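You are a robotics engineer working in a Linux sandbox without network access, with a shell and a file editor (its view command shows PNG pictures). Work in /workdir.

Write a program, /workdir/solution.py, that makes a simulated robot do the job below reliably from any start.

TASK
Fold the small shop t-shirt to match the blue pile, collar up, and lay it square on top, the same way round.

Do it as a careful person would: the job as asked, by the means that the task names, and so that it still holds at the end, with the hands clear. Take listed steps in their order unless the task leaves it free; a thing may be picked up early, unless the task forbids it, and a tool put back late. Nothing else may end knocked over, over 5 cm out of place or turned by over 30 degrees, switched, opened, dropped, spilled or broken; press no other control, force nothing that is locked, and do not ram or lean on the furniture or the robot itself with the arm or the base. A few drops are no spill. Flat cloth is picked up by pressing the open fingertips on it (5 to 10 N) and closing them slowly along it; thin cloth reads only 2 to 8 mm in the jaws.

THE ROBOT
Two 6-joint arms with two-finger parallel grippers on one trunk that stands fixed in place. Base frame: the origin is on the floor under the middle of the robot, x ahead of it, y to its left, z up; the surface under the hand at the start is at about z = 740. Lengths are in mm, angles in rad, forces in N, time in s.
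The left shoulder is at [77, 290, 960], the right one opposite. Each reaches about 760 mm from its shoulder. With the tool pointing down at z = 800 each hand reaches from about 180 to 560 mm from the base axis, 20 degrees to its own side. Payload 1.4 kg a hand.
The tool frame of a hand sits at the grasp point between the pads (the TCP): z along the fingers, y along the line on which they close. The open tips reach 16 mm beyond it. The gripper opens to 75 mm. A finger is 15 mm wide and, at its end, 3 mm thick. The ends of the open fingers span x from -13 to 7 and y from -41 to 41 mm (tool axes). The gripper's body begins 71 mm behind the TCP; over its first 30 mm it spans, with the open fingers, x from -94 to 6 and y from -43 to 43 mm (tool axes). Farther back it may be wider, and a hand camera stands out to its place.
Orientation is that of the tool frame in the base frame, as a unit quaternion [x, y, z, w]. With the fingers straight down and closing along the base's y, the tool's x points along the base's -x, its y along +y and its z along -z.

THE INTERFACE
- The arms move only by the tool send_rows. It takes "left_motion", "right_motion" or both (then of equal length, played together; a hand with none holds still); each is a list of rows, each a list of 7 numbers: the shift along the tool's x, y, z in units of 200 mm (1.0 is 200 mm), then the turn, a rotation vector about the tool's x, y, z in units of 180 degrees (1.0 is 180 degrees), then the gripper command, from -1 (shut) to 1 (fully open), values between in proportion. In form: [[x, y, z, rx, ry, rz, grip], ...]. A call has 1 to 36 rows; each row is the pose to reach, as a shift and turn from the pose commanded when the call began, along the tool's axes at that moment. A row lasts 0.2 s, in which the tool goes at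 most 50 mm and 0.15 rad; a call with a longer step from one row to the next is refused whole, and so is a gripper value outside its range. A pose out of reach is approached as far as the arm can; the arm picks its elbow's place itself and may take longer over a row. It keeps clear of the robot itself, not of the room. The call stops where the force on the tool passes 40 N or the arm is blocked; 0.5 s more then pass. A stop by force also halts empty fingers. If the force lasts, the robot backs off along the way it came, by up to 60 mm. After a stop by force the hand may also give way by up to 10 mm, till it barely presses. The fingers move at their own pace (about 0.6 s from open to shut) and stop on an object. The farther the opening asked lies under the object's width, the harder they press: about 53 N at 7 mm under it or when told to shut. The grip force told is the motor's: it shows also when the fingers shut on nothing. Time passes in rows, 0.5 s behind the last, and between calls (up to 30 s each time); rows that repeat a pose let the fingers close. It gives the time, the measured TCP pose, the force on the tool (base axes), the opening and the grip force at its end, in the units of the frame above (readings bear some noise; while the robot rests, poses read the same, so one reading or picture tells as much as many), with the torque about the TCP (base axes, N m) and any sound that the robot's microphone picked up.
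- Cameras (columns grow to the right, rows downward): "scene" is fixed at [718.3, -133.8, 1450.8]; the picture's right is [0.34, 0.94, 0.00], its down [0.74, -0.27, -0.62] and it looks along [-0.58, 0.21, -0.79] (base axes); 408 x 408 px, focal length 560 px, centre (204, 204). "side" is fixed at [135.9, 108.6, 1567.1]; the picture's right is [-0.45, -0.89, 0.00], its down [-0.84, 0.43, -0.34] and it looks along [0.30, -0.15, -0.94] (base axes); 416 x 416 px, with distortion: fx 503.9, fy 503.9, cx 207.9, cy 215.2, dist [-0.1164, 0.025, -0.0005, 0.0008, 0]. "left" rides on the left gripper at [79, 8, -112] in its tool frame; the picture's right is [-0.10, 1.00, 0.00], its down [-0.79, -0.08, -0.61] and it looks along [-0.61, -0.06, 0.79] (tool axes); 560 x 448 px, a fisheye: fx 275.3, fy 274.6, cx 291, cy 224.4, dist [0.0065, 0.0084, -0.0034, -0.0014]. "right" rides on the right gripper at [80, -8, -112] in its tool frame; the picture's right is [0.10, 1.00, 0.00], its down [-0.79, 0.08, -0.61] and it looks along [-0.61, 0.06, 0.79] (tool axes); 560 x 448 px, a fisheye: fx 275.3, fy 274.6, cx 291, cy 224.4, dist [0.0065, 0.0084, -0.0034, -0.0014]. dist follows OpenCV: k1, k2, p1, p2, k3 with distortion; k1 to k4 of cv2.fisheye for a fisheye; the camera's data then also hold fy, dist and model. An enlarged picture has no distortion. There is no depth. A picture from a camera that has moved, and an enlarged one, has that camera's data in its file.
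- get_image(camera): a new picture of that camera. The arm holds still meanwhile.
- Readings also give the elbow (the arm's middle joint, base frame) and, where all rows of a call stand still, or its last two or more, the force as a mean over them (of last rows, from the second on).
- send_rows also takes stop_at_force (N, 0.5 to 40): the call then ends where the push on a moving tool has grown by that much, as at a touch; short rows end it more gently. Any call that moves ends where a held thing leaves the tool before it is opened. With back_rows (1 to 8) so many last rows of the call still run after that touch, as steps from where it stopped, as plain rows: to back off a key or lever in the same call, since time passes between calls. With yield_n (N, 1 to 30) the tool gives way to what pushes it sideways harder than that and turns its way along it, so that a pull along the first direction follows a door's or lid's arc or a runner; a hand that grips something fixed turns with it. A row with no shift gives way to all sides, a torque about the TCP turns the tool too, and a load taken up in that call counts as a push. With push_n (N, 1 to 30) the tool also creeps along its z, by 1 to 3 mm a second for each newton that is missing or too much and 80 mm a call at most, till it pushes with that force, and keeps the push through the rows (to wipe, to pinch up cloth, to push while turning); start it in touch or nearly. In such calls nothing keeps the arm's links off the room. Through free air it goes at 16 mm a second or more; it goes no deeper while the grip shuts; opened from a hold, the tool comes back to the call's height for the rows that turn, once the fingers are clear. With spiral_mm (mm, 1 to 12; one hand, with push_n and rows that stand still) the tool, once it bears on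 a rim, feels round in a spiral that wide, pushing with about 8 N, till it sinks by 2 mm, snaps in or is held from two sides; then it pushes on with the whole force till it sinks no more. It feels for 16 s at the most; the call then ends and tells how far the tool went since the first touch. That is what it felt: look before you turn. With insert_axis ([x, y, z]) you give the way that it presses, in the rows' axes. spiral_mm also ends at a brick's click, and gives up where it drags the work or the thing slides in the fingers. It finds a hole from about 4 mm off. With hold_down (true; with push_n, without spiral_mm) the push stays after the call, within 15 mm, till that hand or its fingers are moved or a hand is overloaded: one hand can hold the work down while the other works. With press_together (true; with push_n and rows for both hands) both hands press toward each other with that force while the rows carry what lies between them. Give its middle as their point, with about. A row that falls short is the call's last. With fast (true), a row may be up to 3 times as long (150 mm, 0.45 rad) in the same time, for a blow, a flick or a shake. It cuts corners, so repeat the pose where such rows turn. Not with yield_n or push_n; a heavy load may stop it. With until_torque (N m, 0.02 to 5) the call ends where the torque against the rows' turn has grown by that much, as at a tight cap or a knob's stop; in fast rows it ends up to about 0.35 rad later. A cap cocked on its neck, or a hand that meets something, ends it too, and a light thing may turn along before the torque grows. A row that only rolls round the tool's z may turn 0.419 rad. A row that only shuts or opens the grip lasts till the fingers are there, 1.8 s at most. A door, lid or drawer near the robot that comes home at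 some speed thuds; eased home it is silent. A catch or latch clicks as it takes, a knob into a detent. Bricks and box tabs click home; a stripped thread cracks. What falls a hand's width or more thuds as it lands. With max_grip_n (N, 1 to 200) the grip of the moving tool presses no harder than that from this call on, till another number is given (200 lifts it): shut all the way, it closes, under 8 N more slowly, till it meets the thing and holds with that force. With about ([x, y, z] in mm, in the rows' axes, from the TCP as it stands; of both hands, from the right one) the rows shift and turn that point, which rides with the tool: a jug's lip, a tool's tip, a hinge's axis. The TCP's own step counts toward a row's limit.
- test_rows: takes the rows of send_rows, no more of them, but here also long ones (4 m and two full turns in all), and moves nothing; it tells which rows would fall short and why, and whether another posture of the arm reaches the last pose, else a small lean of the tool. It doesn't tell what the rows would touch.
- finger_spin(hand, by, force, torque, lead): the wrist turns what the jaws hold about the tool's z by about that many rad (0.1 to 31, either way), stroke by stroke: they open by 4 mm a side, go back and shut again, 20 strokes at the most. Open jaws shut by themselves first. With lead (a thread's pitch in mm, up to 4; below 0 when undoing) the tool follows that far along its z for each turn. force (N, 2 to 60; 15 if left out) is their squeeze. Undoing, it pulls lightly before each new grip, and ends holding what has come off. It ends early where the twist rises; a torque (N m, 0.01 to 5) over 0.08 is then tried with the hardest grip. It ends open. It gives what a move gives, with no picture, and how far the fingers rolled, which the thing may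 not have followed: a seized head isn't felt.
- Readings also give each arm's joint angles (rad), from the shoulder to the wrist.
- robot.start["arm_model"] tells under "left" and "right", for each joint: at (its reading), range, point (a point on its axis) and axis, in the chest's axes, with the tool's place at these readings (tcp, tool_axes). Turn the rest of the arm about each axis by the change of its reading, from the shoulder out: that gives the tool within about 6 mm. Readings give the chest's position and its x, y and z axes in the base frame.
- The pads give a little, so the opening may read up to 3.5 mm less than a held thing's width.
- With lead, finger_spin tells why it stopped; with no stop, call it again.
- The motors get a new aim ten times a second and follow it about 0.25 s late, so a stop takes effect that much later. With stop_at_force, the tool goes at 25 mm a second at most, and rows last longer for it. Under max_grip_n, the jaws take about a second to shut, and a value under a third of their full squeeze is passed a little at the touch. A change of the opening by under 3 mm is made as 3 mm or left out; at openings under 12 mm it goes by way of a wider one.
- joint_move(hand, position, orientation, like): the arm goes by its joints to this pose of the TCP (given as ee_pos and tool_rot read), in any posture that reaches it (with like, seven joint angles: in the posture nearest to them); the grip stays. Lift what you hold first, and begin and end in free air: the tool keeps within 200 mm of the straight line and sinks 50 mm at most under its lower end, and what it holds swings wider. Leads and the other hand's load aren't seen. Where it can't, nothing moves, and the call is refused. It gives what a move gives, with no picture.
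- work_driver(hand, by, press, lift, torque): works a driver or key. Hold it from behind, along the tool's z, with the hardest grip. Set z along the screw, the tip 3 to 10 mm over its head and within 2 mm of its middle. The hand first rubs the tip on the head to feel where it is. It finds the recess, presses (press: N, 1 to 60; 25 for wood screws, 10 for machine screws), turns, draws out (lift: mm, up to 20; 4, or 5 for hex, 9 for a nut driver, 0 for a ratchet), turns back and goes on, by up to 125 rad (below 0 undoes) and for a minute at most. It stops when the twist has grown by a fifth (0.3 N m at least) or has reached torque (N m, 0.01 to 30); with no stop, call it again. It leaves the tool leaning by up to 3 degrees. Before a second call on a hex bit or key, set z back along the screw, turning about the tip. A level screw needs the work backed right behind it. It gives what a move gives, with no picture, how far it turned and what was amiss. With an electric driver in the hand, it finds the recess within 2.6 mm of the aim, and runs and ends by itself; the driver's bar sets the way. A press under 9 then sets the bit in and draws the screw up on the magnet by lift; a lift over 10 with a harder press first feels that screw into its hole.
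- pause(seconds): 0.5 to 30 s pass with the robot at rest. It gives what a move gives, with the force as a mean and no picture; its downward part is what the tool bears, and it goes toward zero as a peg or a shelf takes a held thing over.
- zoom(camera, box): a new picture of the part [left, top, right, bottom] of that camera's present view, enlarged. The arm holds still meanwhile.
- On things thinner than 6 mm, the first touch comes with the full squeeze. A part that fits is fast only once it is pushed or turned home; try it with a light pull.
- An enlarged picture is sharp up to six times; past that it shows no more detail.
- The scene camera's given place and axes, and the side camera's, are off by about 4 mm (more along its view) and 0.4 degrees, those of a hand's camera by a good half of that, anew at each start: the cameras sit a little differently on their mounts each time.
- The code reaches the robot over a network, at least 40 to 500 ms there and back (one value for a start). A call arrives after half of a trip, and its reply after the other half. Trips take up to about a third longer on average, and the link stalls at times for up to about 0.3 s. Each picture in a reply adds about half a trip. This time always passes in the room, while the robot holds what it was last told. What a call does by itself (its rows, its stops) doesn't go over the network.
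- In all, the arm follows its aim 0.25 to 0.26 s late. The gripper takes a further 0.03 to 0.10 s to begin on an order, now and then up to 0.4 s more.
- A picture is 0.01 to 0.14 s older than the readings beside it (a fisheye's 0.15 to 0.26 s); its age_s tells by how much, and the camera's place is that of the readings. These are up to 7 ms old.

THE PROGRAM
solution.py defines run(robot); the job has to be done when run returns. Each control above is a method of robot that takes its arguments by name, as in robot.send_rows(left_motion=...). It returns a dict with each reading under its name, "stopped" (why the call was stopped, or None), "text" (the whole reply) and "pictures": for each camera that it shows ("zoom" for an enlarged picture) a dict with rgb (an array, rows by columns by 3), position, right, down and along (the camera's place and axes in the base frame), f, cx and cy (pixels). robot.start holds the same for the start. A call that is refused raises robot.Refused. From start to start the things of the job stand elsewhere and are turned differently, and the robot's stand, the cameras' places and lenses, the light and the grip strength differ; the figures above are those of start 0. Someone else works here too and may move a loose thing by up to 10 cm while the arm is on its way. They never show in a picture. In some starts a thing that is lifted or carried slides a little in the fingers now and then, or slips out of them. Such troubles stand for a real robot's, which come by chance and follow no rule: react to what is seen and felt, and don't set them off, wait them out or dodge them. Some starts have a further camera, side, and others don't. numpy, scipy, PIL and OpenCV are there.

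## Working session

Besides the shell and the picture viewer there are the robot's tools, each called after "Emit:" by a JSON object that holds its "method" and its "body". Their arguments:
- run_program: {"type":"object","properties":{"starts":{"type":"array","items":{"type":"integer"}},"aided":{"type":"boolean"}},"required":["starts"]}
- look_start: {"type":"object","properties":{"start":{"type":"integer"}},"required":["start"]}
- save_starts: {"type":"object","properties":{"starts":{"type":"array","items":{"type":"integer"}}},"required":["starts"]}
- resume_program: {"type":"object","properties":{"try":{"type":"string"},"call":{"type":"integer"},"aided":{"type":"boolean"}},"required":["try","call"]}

Start 0 reads:
time_s: 0.0
left_ee_pos: [307.5, 124.9, 986.5]
left_tool_rot: [0.006, 1.0, -0.007, -0.001]
left_contact_force: [-0.2, 0.0, 0.2]
left_torque: [-0.01, 0.0, 0.01]
left_width: 75.1
left_finger_force: 0.0
left_joint angles: [0.536, 0.257, 0.0, 1.508, 1.372, 1.557, 0.524]
left_elbow: [134.9, 256.1, 1215.0]
right_ee_pos: [313.0, -114.2, 951.4]
right_tool_rot: [-0.005, 1.0, 0.002, 0.0]
right_contact_force: [-0.2, -0.3, 0.0]
right_torque: [-0.03, -0.02, 0.02]
right_width: 75.1
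right_finger_force: 0.0
right_joint angles: [0.559, 0.302, 0.0, 1.59, 1.246, 1.567, 0.548]
right_elbow: [143.1, -248.0, 1211.9]
chest position: [-0.1, 0.0, 960.1]
chest axes: [[1.0, 0.0, 0.0], [0.0, 1.0, 0.0], [0.0, 0.0, 1.0]]
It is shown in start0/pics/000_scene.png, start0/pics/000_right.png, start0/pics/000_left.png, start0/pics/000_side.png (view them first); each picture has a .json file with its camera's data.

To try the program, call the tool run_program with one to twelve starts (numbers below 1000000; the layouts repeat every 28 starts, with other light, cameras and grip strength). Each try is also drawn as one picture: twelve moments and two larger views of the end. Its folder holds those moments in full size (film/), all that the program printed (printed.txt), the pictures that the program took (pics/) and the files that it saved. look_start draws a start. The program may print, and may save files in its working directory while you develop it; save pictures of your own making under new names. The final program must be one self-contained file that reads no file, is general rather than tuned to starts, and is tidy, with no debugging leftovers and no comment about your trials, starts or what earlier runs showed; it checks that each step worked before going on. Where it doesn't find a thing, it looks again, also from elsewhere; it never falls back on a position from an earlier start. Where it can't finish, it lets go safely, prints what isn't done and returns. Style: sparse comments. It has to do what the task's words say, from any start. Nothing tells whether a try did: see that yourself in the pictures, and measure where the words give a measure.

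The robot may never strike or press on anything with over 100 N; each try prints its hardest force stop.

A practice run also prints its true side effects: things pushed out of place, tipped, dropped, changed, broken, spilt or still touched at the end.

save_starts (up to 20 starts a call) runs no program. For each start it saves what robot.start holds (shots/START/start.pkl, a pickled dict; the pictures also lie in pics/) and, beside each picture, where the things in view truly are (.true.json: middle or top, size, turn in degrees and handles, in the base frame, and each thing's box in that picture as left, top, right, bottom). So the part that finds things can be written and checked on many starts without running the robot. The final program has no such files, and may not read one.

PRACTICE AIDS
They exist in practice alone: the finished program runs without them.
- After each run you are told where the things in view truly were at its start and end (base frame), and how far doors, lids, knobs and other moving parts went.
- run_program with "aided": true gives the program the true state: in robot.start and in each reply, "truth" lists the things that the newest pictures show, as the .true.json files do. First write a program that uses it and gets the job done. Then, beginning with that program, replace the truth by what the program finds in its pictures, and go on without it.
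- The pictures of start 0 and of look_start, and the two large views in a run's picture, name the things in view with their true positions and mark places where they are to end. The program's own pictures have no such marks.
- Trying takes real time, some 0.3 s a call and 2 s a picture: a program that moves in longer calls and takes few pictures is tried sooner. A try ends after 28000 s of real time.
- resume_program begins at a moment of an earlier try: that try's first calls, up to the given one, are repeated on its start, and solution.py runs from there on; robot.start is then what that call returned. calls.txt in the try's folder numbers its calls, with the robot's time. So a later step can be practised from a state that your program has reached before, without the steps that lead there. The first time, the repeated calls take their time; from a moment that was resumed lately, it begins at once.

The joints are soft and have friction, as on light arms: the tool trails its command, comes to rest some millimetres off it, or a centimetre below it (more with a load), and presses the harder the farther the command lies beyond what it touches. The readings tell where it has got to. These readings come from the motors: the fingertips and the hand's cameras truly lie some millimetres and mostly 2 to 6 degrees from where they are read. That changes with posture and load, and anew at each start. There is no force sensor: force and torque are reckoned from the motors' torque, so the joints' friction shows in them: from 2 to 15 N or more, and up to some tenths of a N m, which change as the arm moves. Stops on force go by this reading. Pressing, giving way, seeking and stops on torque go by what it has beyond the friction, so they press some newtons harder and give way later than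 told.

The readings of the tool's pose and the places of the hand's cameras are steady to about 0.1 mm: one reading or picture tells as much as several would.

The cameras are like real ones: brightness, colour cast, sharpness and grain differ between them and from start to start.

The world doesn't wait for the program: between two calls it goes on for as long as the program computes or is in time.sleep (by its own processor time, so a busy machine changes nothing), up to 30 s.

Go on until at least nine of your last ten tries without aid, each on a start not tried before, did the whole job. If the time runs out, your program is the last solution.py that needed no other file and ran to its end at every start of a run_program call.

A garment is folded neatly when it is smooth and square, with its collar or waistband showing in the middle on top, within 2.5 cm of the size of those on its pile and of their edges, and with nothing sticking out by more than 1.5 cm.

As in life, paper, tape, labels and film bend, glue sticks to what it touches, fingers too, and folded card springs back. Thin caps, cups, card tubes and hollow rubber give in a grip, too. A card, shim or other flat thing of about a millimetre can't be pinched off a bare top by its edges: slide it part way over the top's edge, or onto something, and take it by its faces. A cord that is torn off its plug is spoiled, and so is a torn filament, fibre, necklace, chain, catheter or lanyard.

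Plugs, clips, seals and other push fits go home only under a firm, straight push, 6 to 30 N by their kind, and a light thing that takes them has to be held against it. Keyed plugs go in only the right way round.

```bash
cd /workdir; ls -laR . | head -50; for f in start0/pics/*.json; do echo $f; cat $f; echo; done; nproc; free -g; python3 -c "import cv2, numpy, scipy; print(cv2.__version__, numpy.__version__, scipy.__version__)"
```

```text
.:
total 16
drwxr-xr-x  4 agent agent 4096 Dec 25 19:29 .
drwxr-xr-x 22 root  root  4096 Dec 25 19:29 ..
drwxr-xr-x  2 agent agent 4096 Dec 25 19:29 pics
drwxr-xr-x  3 agent agent 4096 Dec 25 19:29 start0

./pics:
total 8
drwxr-xr-x 2 agent agent 4096 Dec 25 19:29 .
drwxr-xr-x 4 agent agent 4096 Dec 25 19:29 ..

./start0:
total 12
drwxr-xr-x 3 agent agent 4096 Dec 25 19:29 .
drwxr-xr-x 4 agent agent 4096 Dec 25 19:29 ..
drwxr-xr-x 2 agent agent 4096 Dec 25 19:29 pics

./start0/pics:
total 1024
drwxr-xr-x 2 agent agent   4096 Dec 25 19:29 .
drwxr-xr-x 3 agent agent   4096 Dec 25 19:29 ..
-rw-r--r-- 1 agent agent    275 Jan  1  1970 000_left.json
-rw-r--r-- 1 agent agent 261054 Jan  1  1970 000_left.png
-rw-r--r-- 1 agent agent    273 Jan  1  1970 000_right.json
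-rw-r--r-- 1 agent agent 285481 Jan  1  1970 000_right.png
-rw-r--r-- 1 agent agent    196 Jan  1  1970 000_scene.json
-rw-r--r-- 1 agent agent 243137 Jan  1  1970 000_scene.png
-rw-r--r-- 1 agent agent    273 Jan  1  1970 000_side.json
-rw-r--r-- 1 agent agent 226926 Jan  1  1970 000_side.png
start0/pics/000_left.json
{"position": [228.7, 135.9, 1098.7], "right": [0.1093, 0.9939, -0.0149], "down": [0.7877, -0.0774, 0.6112], "along": [0.6063, -0.0786, -0.7914], "f": 275.3, "cx": 291.0, "cy": 224.4, "fy": 274.6, "dist": [0.0065, 0.0084, -0.0034, -0.0014], "model": "fisheye", "age_s": 0.236}
start0/pics/000_right.json
{"position": [232.6, -123.8, 1064.0], "right": [-0.1076, 0.9942, 0.0041], "down": [0.7858, 0.0825, 0.6129], "along": [0.609, 0.0692, -0.7902], "f": 275.3, "cx": 291.0, "cy": 224.4, "fy": 274.6, "dist": [0.0065, 0.0084, -0.0034, -0.0014], "model": "fisheye", "age_s": 0.195}
start0/pics/000_scene.json
{"position": [718.3, -133.8, 1450.8], "right": [0.3445, 0.9388, 0.0], "down": [0.7391, -0.2712, -0.6166], "along": [-0.5789, 0.2125, -0.7873], "f": 560.5, "cx": 204.0, "cy": 204.0, "age_s": 0.054}
start0/pics/000_side.json
{"position": [135.9, 108.6, 1567.1], "right": [-0.454, -0.891, 0.0], "down": [-0.8393, 0.4277, -0.3358], "along": [0.2992, -0.1524, -0.9419], "f": 503.9, "cx": 207.9, "cy": 215.2, "fy": 503.9, "dist": [-0.1164, 0.025, -0.0005, 0.0008, 0], "model": "radial", "age_s": 0.057}
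2
               total        used        free      shared  buff/cache   available
Mem:               3           0           3           0           0           3
Swap:              0           0           0
4.12.0 2.3.5 1.16.1
```

View /workdir/start0/pics/000_scene.png

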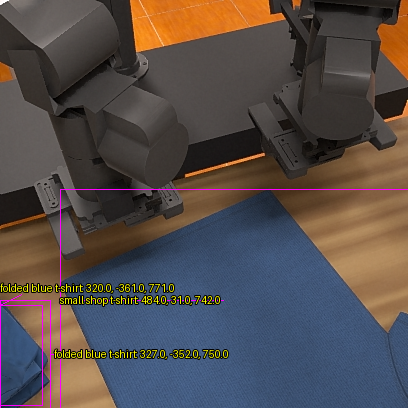

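View /workdir/start0/pics/000_right.png

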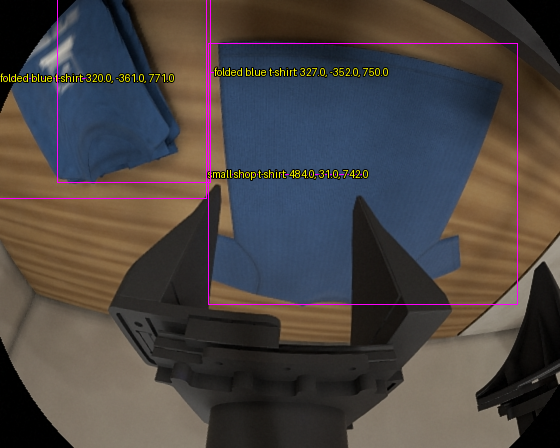

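View /workdir/start0/pics/000_left.png

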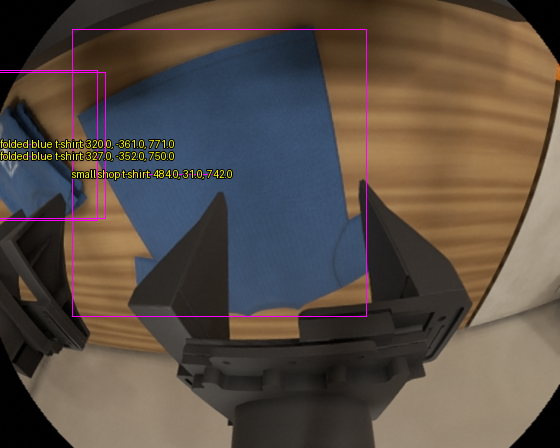

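View /workdir/start0/pics/000_side.png

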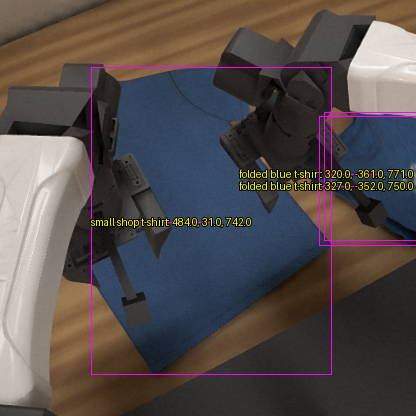

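Emit:
{"method": "save_starts", "body": {"starts": [0,1,2,3,4,5,6,7,8,9,10,11,12,13]}}

```text
shots/0: start.pkl, pics/000_scene.true.json, pics/000_right.true.json, pics/000_left.true.json, pics/000_side.true.json
shots/1: start.pkl, pics/000_scene.true.json, pics/000_right.true.json, pics/000_left.true.json, pics/000_side.true.json
shots/2: start.pkl, pics/000_scene.true.json, pics/000_right.true.json, pics/000_left.true.json, pics/000_side.true.json
shots/3: start.pkl, pics/000_scene.true.json, pics/000_right.true.json, pics/000_left.true.json, pics/000_side.true.json
shots/4: start.pkl, pics/000_scene.true.json, pics/000_right.true.json, pics/000_left.true.json, pics/000_side.true.json
shots/5: start.pkl, pics/000_scene.true.json, pics/000_right.true.json, pics/000_left.true.json, pics/000_side.true.json
shots/6: start.pkl, pics/000_scene.true.json, pics/000_right.true.json, pics/000_left.true.json, pics/000_side.true.json
shots/7: start.pkl, pics/000_scene.true.json, pics/000_right.true.json, pics/000_left.true.json, pics/000_side.true.json
shots/8: start.pkl, pics/000_scene.true.json, pics/000_right.true.json, pics/000_left.true.json, pics/000_side.true.json
shots/9: start.pkl, pics/000_scene.true.json, pics/000_right.true.json, pics/000_left.true.json, pics/000_side.true.json
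shots/10: start.pkl, pics/000_scene.true.json, pics/000_right.true.json, pics/000_left.true.json, pics/000_side.true.json
shots/11: start.pkl, pics/000_scene.true.json, pics/000_right.true.json, pics/000_left.true.json, pics/000_side.true.json
shots/12: start.pkl, pics/000_scene.true.json, pics/000_right.true.json, pics/000_left.true.json, pics/000_side.true.json
shots/13: start.pkl, pics/000_scene.true.json, pics/000_right.true.json, pics/000_left.true.json, pics/000_side.true.json
```

Emit:
{"method": "look_start", "body": {"start": 1}}

```text
time_s: 0.0
left_ee_pos: [306.5, 136.4, 951.7]
left_tool_rot: [0.003, 1.0, 0.003, 0.005]
left_contact_force: [-0.4, -0.2, 0.3]
left_torque: [0.06, -0.05, -0.01]
left_width: 75.0
left_finger_force: 0.0
left_joint angles: [0.518, 0.232, 0.0, 1.676, 1.227, 1.581, 0.513]
left_elbow: [130.0, 260.0, 1216.9]
right_ee_pos: [305.4, -133.5, 952.1]
right_tool_rot: [-0.002, 1.0, 0.007, 0.0]
right_contact_force: [0.6, -0.5, 0.3]
right_torque: [0.01, -0.02, 0.0]
right_width: 75.0
right_finger_force: 0.0
right_joint angles: [0.517, 0.234, 0.0, 1.674, 1.227, 1.559, 0.513]
right_elbow: [130.9, -260.1, 1217.0]
chest position: [-0.0, -0.1, 960.1]
chest axes: [[1.0, 0.0, 0.0], [0.0, 1.0, 0.0], [0.0, 0.0, 1.0]]
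pictures: runs/002_start1/pics/000_scene.png, runs/002_start1/pics/000_right.png, runs/002_start1/pics/000_left.png, runs/002_start1/pics/000_side.png
```

Emit:
{"method": "save_starts", "body": {"starts": [14,15,16,17,18,19,20,21,22,23,24,25,26,27]}}

```text
shots/14: start.pkl, pics/000_scene.true.json, pics/000_right.true.json, pics/000_left.true.json, pics/000_side.true.json
shots/15: start.pkl, pics/000_scene.true.json, pics/000_right.true.json, pics/000_left.true.json, pics/000_side.true.json
shots/16: start.pkl, pics/000_scene.true.json, pics/000_right.true.json, pics/000_left.true.json, pics/000_side.true.json
shots/17: start.pkl, pics/000_scene.true.json, pics/000_right.true.json, pics/000_left.true.json, pics/000_side.true.json
shots/18: start.pkl, pics/000_scene.true.json, pics/000_right.true.json, pics/000_left.true.json, pics/000_side.true.json
shots/19: start.pkl, pics/000_scene.true.json, pics/000_right.true.json, pics/000_left.true.json, pics/000_side.true.json
shots/20: start.pkl, pics/000_scene.true.json, pics/000_right.true.json, pics/000_left.true.json, pics/000_side.true.json
shots/21: start.pkl, pics/000_scene.true.json, pics/000_right.true.json, pics/000_left.true.json, pics/000_side.true.json
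shots/22: start.pkl, pics/000_scene.true.json, pics/000_right.true.json, pics/000_left.true.json, pics/000_side.true.json
shots/23: start.pkl, pics/000_scene.true.json, pics/000_right.true.json, pics/000_left.true.json, pics/000_side.true.json
shots/24: start.pkl, pics/000_scene.true.json, pics/000_right.true.json, pics/000_left.true.json, pics/000_side.true.json
shots/25: start.pkl, pics/000_scene.true.json, pics/000_right.true.json, pics/000_left.true.json, pics/000_side.true.json
shots/26: start.pkl, pics/000_scene.true.json, pics/000_right.true.json, pics/000_left.true.json, pics/000_side.true.json
shots/27: start.pkl, pics/000_scene.true.json, pics/000_right.true.json, pics/000_left.true.json, pics/000_side.true.json
```

```bash
cd /workdir; cat shots/0/pics/000_right.true.json; echo; cat shots/1/pics/000_left.true.json; echo; python3 -c "
import pickle
d=pickle.load(open('shots/0/start.pkl','rb'))
for k,v in d.items():
    if k=='pictures':
        for c,p in v.items(): print(c,{a:(b if a!='rgb' else b.shape) for a,b in p.items()})
    else: print(k,v)
"
```

```text
{"time_s": 0.0, "things": [{"name": "small shop t-shirt", "centre": [484.0, 31.0, 742.0], "corners": [[200.0, 172.0, 743.0], [255.0, -188.0, 742.0], [651.0, -221.0, 743.0], [568.0, 322.0, 743.0]], "top_z": 747.0, "own_corners": [[255.0, -188.0, 742.0], [200.0, 172.0, 743.0], [568.0, 322.0, 743.0], [651.0, -221.0, 743.0]], "lies_open": 1.0, "neck": [705.0, 65.0, 742.0], "box": [208, 43, 517, 304]}, {"name": "folded blue t-shirt", "centre": [320.0, -361.0, 771.0], "size": [215.0, 244.0, 21.0], "yaw": -67.0, "tilt": 0, "foot_top_z": [761.0, 781.0], "box": [-24, -45, 206, 198]}, {"name": "folded blue t-shirt", "centre": [327.0, -352.0, 750.0], "size": [215.0, 244.0, 21.0], "yaw": -69.0, "tilt": 0, "foot_top_z":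 [738.0, 762.0], "box": [57, -34, 210, 182]}]}
{"time_s": 0.0, "things": [{"name": "small shop t-shirt", "centre": [505.0, -23.0, 742.0], "corners": [[236.0, -192.0, 742.0], [617.0, -304.0, 743.0], [646.0, 244.0, 743.0], [255.0, 172.0, 743.0]], "top_z": 747.0, "own_corners": [[236.0, -192.0, 742.0], [255.0, 172.0, 743.0], [646.0, 244.0, 743.0], [617.0, -304.0, 743.0]], "lies_open": 1.0, "neck": [729.0, -35.0, 742.0], "box": [42, 60, 360, 315]}, {"name": "folded blue t-shirt", "centre": [424.0, -450.0, 771.0], "size": [215.0, 244.0, 21.0], "yaw": -70.0, "tilt": 0, "foot_top_z": [761.0, 781.0], "box": [-23, 158, 67, 276]}, {"name": "folded blue t-shirt", "centre": [433.0, -438.0, 750.0], "size": [215.0, 244.0, 21.0], "yaw": -73.0, "tilt": 0, "foot_top_z": [738.0, 762.0], "box": [-7, 153, 75, 268]}]}
stopped None
text time_s: 0.0
left_ee_pos: [307.5, 124.9, 986.5]
left_tool_rot: [0.006, 1.0, -0.007, -0.001]
left_contact_force: [-0.2, 0.0, 0.2]
left_torque: [-0.01, 0.0, 0.01]
left_width: 75.1
left_finger_force: 0.0
left_joint angles: [0.536, 0.257, 0.0, 1.508, 1.372, 1.557, 0.524]
left_elbow: [134.9, 256.1, 1215.0]
right_ee_pos: [313.0, -114.2, 951.4]
right_tool_rot: [-0.005, 1.0, 0.002, 0.0]
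right_contact_force: [-0.2, -0.3, 0.0]
right_torque: [-0.03, -0.02, 0.02]
right_width: 75.1
right_finger_force: 0.0
right_joint angles: [0.559, 0.302, 0.0, 1.59, 1.246, 1.567, 0.548]
right_elbow: [143.1, -248.0, 1211.9]
chest position: [-0.1, 0.0, 960.1]
chest axes: [[1.0, 0.0, 0.0], [0.0, 1.0, 0.0], [0.0, 0.0, 1.0]]
time_s 0.0
left_ee_pos [307.5, 124.9, 986.5]
left_tool_rot [0.006, 1.0, -0.007, -0.001]
left_contact_force [-0.2, 0.0, 0.2]
left_torque [-0.01, 0.0, 0.01]
left_width 75.1
left_finger_force 0.0
left_joint angles [0.536, 0.257, 0.0, 1.508, 1.372, 1.557, 0.524]
left_elbow [134.9, 256.1, 1215.0]
right_ee_pos [313.0, -114.2, 951.4]
right_tool_rot [-0.005, 1.0, 0.002, 0.0]
right_contact_force [-0.2, -0.3, 0.0]
right_torque [-0.03, -0.02, 0.02]
right_width 75.1
right_finger_force 0.0
right_joint angles [0.559, 0.302, 0.0, 1.59, 1.246, 1.567, 0.548]
right_elbow [143.1, -248.0, 1211.9]
chest position [-0.1, 0.0, 960.1]
chest axes [[1.0, 0.0, 0.0], [0.0, 1.0, 0.0], [0.0, 0.0, 1.0]]
scene {'position': array([ 718.3, -133.8, 1450.8]), 'right': array([0.3445, 0.9388, 0.    ]), 'down': array([ 0.7391, -0.2712, -0.6166]), 'along': array([-0.5789,  0.2125, -0.7873]), 'f': 560.5, 'cx': 204.0, 'cy': 204.0, 'age_s': 0.054, 'rgb': (408, 408, 3)}
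right {'position': array([ 232.6, -123.8, 1064. ]), 'right': array([-0.1076,  0.9942,  0.0041]), 'down': array([0.7858, 0.0825, 0.6129]), 'along': array([ 0.609 ,  0.0692, -0.7902]), 'f': 275.3, 'cx': 291.0, 'cy': 224.4, 'fy': 274.6, 'dist': array([ 0.0065,  0.0084, -0.0034, -0.0014]), 'model': 'fisheye', 'age_s': 0.195, 'rgb': (448, 560, 3)}
left {'position': array([ 228.7,  135.9, 1098.7]), 'right': array([ 0.1093,  0.9939, -0.0149]), 'down': array([ 0.7877, -0.0774,  0.6112]), 'along': array([ 0.6063, -0.0786, -0.7914]), 'f': 275.3, 'cx': 291.0, 'cy': 224.4, 'fy': 274.6, 'dist': array([ 0.0065,  0.0084, -0.0034, -0.0014]), 'model': 'fisheye', 'age_s': 0.236, 'rgb': (448, 560, 3)}
side {'position': array([ 135.9,  108.6, 1567.1]), 'right': array([-0.454, -0.891,  0.   ]), 'down': array([-0.8393,  0.4277, -0.3358]), 'along': array([ 0.2992, -0.1524, -0.9419]), 'f': 503.9, 'cx': 207.9, 'cy': 215.2, 'fy': 503.9, 'dist': array([-0.1164,  0.025 , -0.0005,  0.0008,  0.    ]), 'model': 'radial', 'age_s': 0.057, 'rgb': (416, 416, 3)}
arm_model {'left': {'at': [0.53547, 0.25691, 0.0, 1.50814, 1.37165, 1.55718, 0.52412], 'range': [[-2.58309, 3.01942], [-1.53589, 2.05949], [0.0, 0.0], [0.03491, 3.05433], [-1.53589, 1.53589], [0.03491, 3.10669], [-2.05949, 2.05949]], 'point': [[60.0, 300.0, -40.9], [77.2, 289.8, 0.0], [77.2, 289.8, 0.0], [134.9, 255.5, 255.3], [351.6, 127.0, 266.9], [385.9, 106.7, 193.1], [351.8, 126.3, 157.6]], 'axis': [[0.0, 0.0, -1.0], [0.5102, 0.8601, 0.0], [0.0, 0.0, 0.0], [0.5102, 0.8601, 0.0], [0.5102, 0.8601, 0.0], [0.8601, -0.5102, 0.0049], [0.0027, 0.0141, 0.9999]], 'slides': [False, False, False, False, False, False, False], 'tcp': [307.5, 125.0, 26.7], 'tool_axes': [[-0.9999, 0.0114, 0.0025], [0.0113, 0.9998, -0.0142], [-0.0027, -0.0141, -0.9999]]}, 'right':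 {'at': [0.55885, 0.30142, 0.0, 1.59017, 1.24704, 1.56713, 0.54803], 'range': [[-2.58309, 3.01942], [-1.53589, 2.05949], [0.0, 0.0], [0.03491, 3.05433], [-1.53589, 1.53589], [0.03491, 3.10669], [-2.05949, 2.05949]], 'point': [[60.0, -300.0, -40.9], [76.9, -289.4, 0.0], [76.9, -289.4, 0.0], [143.4, -247.8, 252.1], [356.5, -114.5, 231.8], [390.2, -93.5, 157.9], [356.8, -114.2, 122.5]], 'axis': [[0.0, 0.0, 1.0], [-0.5303, 0.8478, 0.0], [0.0, 0.0, 0.0], [-0.5303, 0.8478, 0.0], [-0.5303, 0.8478, 0.0], [-0.8478, -0.5303, -0.0031], [0.0006, 0.0048, -1.0]], 'slides': [False, False, False, False, False, False, False], 'tcp': [312.9, -114.1, -8.5], 'tool_axes': [[-0.9999, -0.0109, -0.0007], [-0.0109, 0.9999, 0.0048], [0.0006, 0.0048, -1.0]]}}
```

```bash
cd /workdir; cat > survey.py <<'E'
import json,glob,pickle,numpy as np,cv2
for s in range(28):
    th={}
    for f in glob.glob(f'shots/{s}/pics/*.true.json'):
        for t in json.load(open(f))['things']:
            th[(t['name'],tuple(t['centre']))]=t
    d=pickle.load(open(f'shots/{s}/start.pkl','rb'))
    print('---',s,list(d['pictures']), d['chest position'], d['pictures']['scene']['position'])
    for k,t in th.items():
        if 'own_corners' in t:
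            c=np.array(t['own_corners'])[:,:2]; n=np.array(t['neck'][:2]); h=(c[0]+c[1])/2
            print('  ',t['name'],t['centre'],'hemW %.0f'%np.linalg.norm(c[0]-c[1]),'len %.0f'%np.linalg.norm(n-h),'ang %.0f'%np.degrees(np.arctan2(*(n-h)[::-1])),'hem',h,'neck',n,'slv %.0f'%np.linalg.norm(c[2]-c[3]), t['top_z'])
        else: print('  ',t['name'],t['centre'],t.get('size'),t.get('yaw'),t.get('foot_top_z'))
E
python3 survey.py
```

```text
--- 0 ['scene', 'right', 'left', 'side'] [-0.1, 0.0, 960.1] [ 718.3 -133.8 1450.8]
   small shop t-shirt [484.0, 31.0, 742.0] hemW 364 len 483 ang 9 hem [227.5  -8. ] neck [705.  65.] slv 549 747.0
   folded blue t-shirt [320.0, -361.0, 771.0] [215.0, 244.0, 21.0] -67.0 [761.0, 781.0]
   folded blue t-shirt [327.0, -352.0, 750.0] [215.0, 244.0, 21.0] -69.0 [738.0, 762.0]
--- 1 ['scene', 'right', 'left', 'side'] [-0.0, -0.1, 960.1] [ 734.5 -205.  1435.7]
   small shop t-shirt [505.0, -23.0, 742.0] hemW 364 len 484 ang -3 hem [245.5 -10. ] neck [729. -35.] slv 549 747.0
   folded blue t-shirt [424.0, -450.0, 771.0] [215.0, 244.0, 21.0] -70.0 [761.0, 781.0]
   folded blue t-shirt [433.0, -438.0, 750.0] [215.0, 244.0, 21.0] -73.0 [738.0, 762.0]
--- 2 ['scene', 'right', 'left', 'side'] [-0.1, -0.1, 960.0] [ 724.1  -58.9 1456.9]
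   small shop t-shirt [491.0, 87.0, 742.0] hemW 365 len 483 ang 22 hem [251.5 -12.5] neck [698. 172.] slv 549 747.0
   folded blue t-shirt [336.0, -332.0, 771.0] [215.0, 244.0, 21.0] -64.0 [761.0, 781.0]
   folded blue t-shirt [343.0, -324.0, 750.0] [215.0, 244.0, 21.0] -67.0 [738.0, 762.0]
--- 3 ['scene', 'right', 'left', 'side'] [-0.0, 0.0, 960.0] [ 729.7  338.7 1462.9]
   small shop t-shirt [555.0, 155.0, 742.0] hemW 365 len 484 ang -2 hem [295.  163.5] neck [779. 148.] slv 549 747.0
   folded blue t-shirt [462.0, -398.0, 771.0] [215.0, 244.0, 21.0] -114.0 [761.0, 781.0]
   folded blue t-shirt [472.0, -394.0, 750.0] [215.0, 244.0, 21.0] -117.0 [738.0, 762.0]
--- 4 ['scene', 'right', 'left', 'side'] [0.0, -0.1, 960.1] [ 840.3 -237.3 1370.5]
   small shop t-shirt [535.0, -62.0, 742.0] hemW 365 len 484 ang -1 hem [275.5 -57.5] neck [759. -66.] slv 549 747.0
--- 5 ['scene', 'right', 'left', 'side'] [0.0, -0.0, 960.0] [ 776.8   28.1 1418.1]
   small shop t-shirt [461.0, 80.0, 742.0] hemW 365 len 483 ang 5 hem [202.  59.] neck [684.  97.] slv 549 747.0
   folded blue t-shirt [370.0, -360.0, 771.0] [215.0, 244.0, 21.0] -81.0 [761.0, 781.0]
   folded blue t-shirt [382.0, -348.0, 750.0] [215.0, 244.0, 21.0] -84.0 [738.0, 762.0]
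--- 6 ['scene', 'right', 'left', 'side'] [0.2, 0.0, 959.9] [ 759.3 -394.8 1364.4]
   small shop t-shirt [479.0, -37.0, 742.0] hemW 365 len 483 ang 8 hem [222.  -74.5] neck [700.  -4.] slv 549 747.0
   folded blue t-shirt [378.0, -466.0, 771.0] [215.0, 244.0, 21.0] -93.0 [761.0, 781.0]
   folded blue t-shirt [387.0, -465.0, 750.0] [215.0, 244.0, 21.0] -96.0 [738.0, 762.0]
--- 7 ['scene', 'right', 'left', 'side'] [-0.1, -0.0, 959.8] [ 912.5  -43.1 1306.9]
   small shop t-shirt [520.0, 143.0, 742.0] hemW 365 len 484 ang 8 hem [262.5 108. ] neck [742. 174.] slv 548 747.0
   folded blue t-shirt [553.0, -400.0, 771.0] [215.0, 244.0, 21.0] -82.0 [761.0, 781.0]
   folded blue t-shirt [565.0, -389.0, 750.0] [215.0, 244.0, 21.0] -85.0 [738.0, 762.0]
--- 8 ['scene', 'right', 'left', 'side'] [0.1, -0.2, 960.0] [ -89.6 -489.  1260.4]
   small shop t-shirt [479.0, -76.0, 742.0] hemW 364 len 483 ang 22 hem [ 238.5 -172. ] neck [687.   8.] slv 548 747.0
   folded blue t-shirt [442.0, -534.0, 771.0] [215.0, 244.0, 21.0] -88.0 [761.0, 781.0]
   folded blue t-shirt [451.0, -528.0, 750.0] [215.0, 244.0, 21.0] -90.0 [738.0, 762.0]
--- 9 ['scene', 'right', 'left', 'side'] [0.1, 0.0, 959.9] [ 731.1 -359.1 1244. ]
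   small shop t-shirt [461.0, 68.0, 742.0] hemW 364 len 483 ang -5 hem [202.5  90.5] neck [684.  49.] slv 549 747.0
--- 10 ['scene', 'right', 'left', 'side'] [0.0, -0.1, 960.0] [ 717.9  303.9 1445.7]
   small shop t-shirt [530.0, 65.0, 742.0] hemW 365 len 484 ang 6 hem [272.   36.5] neck [753.  90.] slv 549 747.0
   folded blue t-shirt [410.0, -412.0, 771.0] [215.0, 244.0, 21.0] -79.0 [761.0, 781.0]
   folded blue t-shirt [421.0, -400.0, 750.0] [215.0, 244.0, 21.0] -81.0 [738.0, 762.0]
--- 11 ['scene', 'right', 'left', 'side'] [-0.1, -0.1, 959.9] [ 155.4  554.1 1322.3]
   small shop t-shirt [453.0, 64.0, 742.0] hemW 365 len 484 ang -4 hem [193.5  82. ] neck [676.  49.] slv 549 747.0
   folded blue t-shirt [338.0, -439.0, 771.0] [215.0, 244.0, 21.0] -101.0 [761.0, 781.0]
   folded blue t-shirt [348.0, -442.0, 750.0] [215.0, 244.0, 21.0] -103.0 [738.0, 762.0]
--- 12 ['scene', 'right', 'left', 'side'] [-0.1, 0.1, 959.9] [ 126.5  554.7 1244.2]
   small shop t-shirt [506.0, 65.0, 742.0] hemW 365 len 484 ang 1 hem [246.5  62.5] neck [730.  67.] slv 549 747.0
   folded blue t-shirt [414.0, -452.0, 771.0] [215.0, 244.0, 21.0] -88.0 [761.0, 781.0]
   folded blue t-shirt [422.0, -447.0, 750.0] [215.0, 244.0, 21.0] -91.0 [738.0, 762.0]
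--- 13 ['scene', 'right', 'left', 'side'] [0.1, 0.0, 959.9] [ 496.7  496.5 1312.9]
   small shop t-shirt [500.0, -27.0, 742.0] hemW 364 len 484 ang 9 hem [243.5 -68. ] neck [721.   9.] slv 550 747.0
--- 14 ['scene', 'right', 'left', 'side'] [0.1, 0.1, 960.2] [ 763.1  -31.7 1450.2]
   small shop t-shirt [496.0, 23.0, 742.0] hemW 365 len 483 ang -4 hem [237.  42.] neck [719.   7.] slv 550 748.0
   folded blue t-shirt [423.0, -468.0, 771.0] [215.0, 244.0, 21.0] -61.0 [761.0, 781.0]
   folded blue t-shirt [430.0, -459.0, 750.0] [215.0, 244.0, 21.0] -64.0 [738.0, 762.0]
--- 15 ['scene', 'right', 'left', 'side'] [-0.0, -0.1, 959.9] [ 783.3 -203.4 1323. ]
   small shop t-shirt [480.0, 123.0, 742.0] hemW 365 len 484 ang -5 hem [221. 146.] neck [703. 104.] slv 549 747.0
   folded blue t-shirt [416.0, -401.0, 771.0] [215.0, 244.0, 21.0] -114.0 [761.0, 781.0]
   folded blue t-shirt [426.0, -396.0, 750.0] [215.0, 244.0, 21.0] -116.0 [738.0, 762.0]
--- 16 ['scene', 'right', 'left', 'side'] [0.1, -0.1, 960.0] [ 816.8 -211.8 1350.7]
   small shop t-shirt [537.0, 105.0, 742.0] hemW 365 len 484 ang 10 hem [281.  61.] neck [758. 143.] slv 549 747.0
   folded blue t-shirt [440.0, -367.0, 771.0] [215.0, 244.0, 21.0] -98.0 [761.0, 781.0]
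   folded blue t-shirt [449.0, -371.0, 750.0] [215.0, 244.0, 21.0] -101.0 [738.0, 762.0]
--- 17 ['scene', 'right', 'left', 'side'] [0.2, -0.1, 960.1] [ 583.5 -581.4 1298.7]
   small shop t-shirt [487.0, 41.0, 742.0] hemW 365 len 484 ang -0 hem [227.5  42.5] neck [711.  39.] slv 549 747.0
   folded blue t-shirt [374.0, -472.0, 771.0] [215.0, 244.0, 21.0] -79.0 [761.0, 781.0]
   folded blue t-shirt [385.0, -459.0, 750.0] [215.0, 244.0, 21.0] -81.0 [738.0, 762.0]
--- 18 ['scene', 'right', 'left', 'side'] [0.1, -0.2, 959.9] [ 365.7 -355.8 1392.8]
   small shop t-shirt [459.0, 113.0, 742.0] hemW 365 len 484 ang -3 hem [200. 129.] neck [683. 100.] slv 549 747.0
   folded blue t-shirt [316.0, -448.0, 771.0] [215.0, 244.0, 21.0] -77.0 [761.0, 781.0]
   folded blue t-shirt [326.0, -435.0, 750.0] [215.0, 244.0, 21.0] -80.0 [738.0, 762.0]
--- 19 ['scene', 'right', 'left', 'side'] [-0.0, -0.0, 960.0] [ 861.1  376.9 1265.2]
   small shop t-shirt [547.0, 82.0, 742.0] hemW 365 len 483 ang 4 hem [288.  63.] neck [770.  98.] slv 550 747.0
   folded blue t-shirt [534.0, -435.0, 771.0] [215.0, 244.0, 21.0] -108.0 [761.0, 781.0]
   folded blue t-shirt [544.0, -434.0, 750.0] [215.0, 244.0, 21.0] -110.0 [738.0, 762.0]
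--- 20 ['scene', 'right', 'left', 'side'] [0.1, -0.0, 959.9] [ 270.5  416.1 1457.8]
   small shop t-shirt [470.0, 20.0, 742.0] hemW 365 len 484 ang 16 hem [220.5 -53. ] neck [685.  83.] slv 549 747.0
--- 21 ['scene', 'right', 'left', 'side'] [0.0, -0.1, 959.9] [ 209.9  534.4 1358.7]
   small shop t-shirt [520.0, 116.0, 742.0] hemW 365 len 484 ang 21 hem [277.  25.] neck [730. 195.] slv 549 747.0
   folded blue t-shirt [332.0, -329.0, 771.0] [215.0, 244.0, 21.0] -84.0 [761.0, 781.0]
   folded blue t-shirt [344.0, -320.0, 750.0] [215.0, 244.0, 21.0] -86.0 [738.0, 762.0]
--- 22 ['scene', 'right', 'left', 'side'] [0.0, 0.1, 960.0] [ 205.4  533.6 1241.3]
   small shop t-shirt [483.0, -17.0, 742.0] hemW 365 len 484 ang 24 hem [ 246.5 -123.5] neck [688.  74.] slv 549 747.0
   folded blue t-shirt [314.0, -455.0, 771.0] [215.0, 244.0, 21.0] -109.0 [761.0, 781.0]
   folded blue t-shirt [324.0, -453.0, 750.0] [215.0, 244.0, 21.0] -112.0 [738.0, 762.0]
--- 23 ['scene', 'right', 'left', 'side'] [-0.1, -0.2, 959.9] [ 662.6 -347.1 1442.8]
   small shop t-shirt [479.0, -91.0, 742.0] hemW 365 len 483 ang 10 hem [ 223.  -136.5] neck [699. -53.] slv 549 747.0
   folded blue t-shirt [336.0, -504.0, 771.0] [215.0, 244.0, 21.0] -74.0 [761.0, 781.0]
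   folded blue t-shirt [345.0, -491.0, 750.0] [215.0, 244.0, 21.0] -77.0 [738.0, 762.0]
--- 24 ['scene', 'right', 'left', 'side'] [0.0, -0.2, 960.0] [ 850.4   55.2 1368. ]
   small shop t-shirt [500.0, 54.0, 742.0] hemW 365 len 484 ang 7 hem [242.  23.] neck [722.  82.] slv 549 747.0
   folded blue t-shirt [373.0, -378.0, 771.0] [215.0, 244.0, 21.0] -81.0 [761.0, 781.0]
   folded blue t-shirt [384.0, -366.0, 750.0] [215.0, 244.0, 21.0] -83.0 [738.0, 762.0]
--- 25 ['scene', 'right', 'left', 'side'] [-0.1, 0.0, 959.9] [-212.4  741.4 1415.6]
   small shop t-shirt [501.0, 48.0, 742.0] hemW 364 len 484 ang 12 hem [247.  -7.] neck [720.  95.] slv 549 747.0
--- 26 ['scene', 'right', 'left', 'side'] [-0.0, 0.0, 959.8] [ 721.5 -136.3 1476.1]
   small shop t-shirt [492.0, -45.0, 742.0] hemW 365 len 484 ang 12 hem [237.5 -98.5] neck [711.   1.] slv 550 748.0
   folded blue t-shirt [371.0, -593.0, 771.0] [215.0, 244.0, 21.0] -107.0 [761.0, 781.0]
   folded blue t-shirt [381.0, -593.0, 750.0] [215.0, 244.0, 21.0] -109.0 [738.0, 762.0]
--- 27 ['scene', 'right', 'left', 'side'] [-0.0, 0.1, 960.0] [ 843.8 -275.7 1342.2]
   small shop t-shirt [554.0, 101.0, 742.0] hemW 365 len 484 ang 6 hem [295.5  74.5] neck [777. 124.] slv 549 747.0
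```

```bash
cd /workdir; mkdir -p v; cat > mont.py <<'E'
import pickle,numpy as np,cv2,sys
for g in range(0,28,7):
    rows=[]
    for s in range(g,g+7):
        d=pickle.load(open(f'shots/{s}/start.pkl','rb'))
        r=[]
        for c in ['scene','side','right','left']:
            im=d['pictures'][c]['rgb']; im=cv2.resize(im,(int(im.shape[1]*280/im.shape[0]),280),interpolation=cv2.INTER_AREA); r.append(im)
        r=np.hstack(r); r=cv2.resize(r,(1260,280)); cv2.putText(r,str(s),(5,20),0,0.7,(255,255,0),2); rows.append(r)
    cv2.imwrite(f'v/m{g}.png',np.vstack(rows)[:,:,::-1])
E
python3 mont.py
```

```text
(no output)
```

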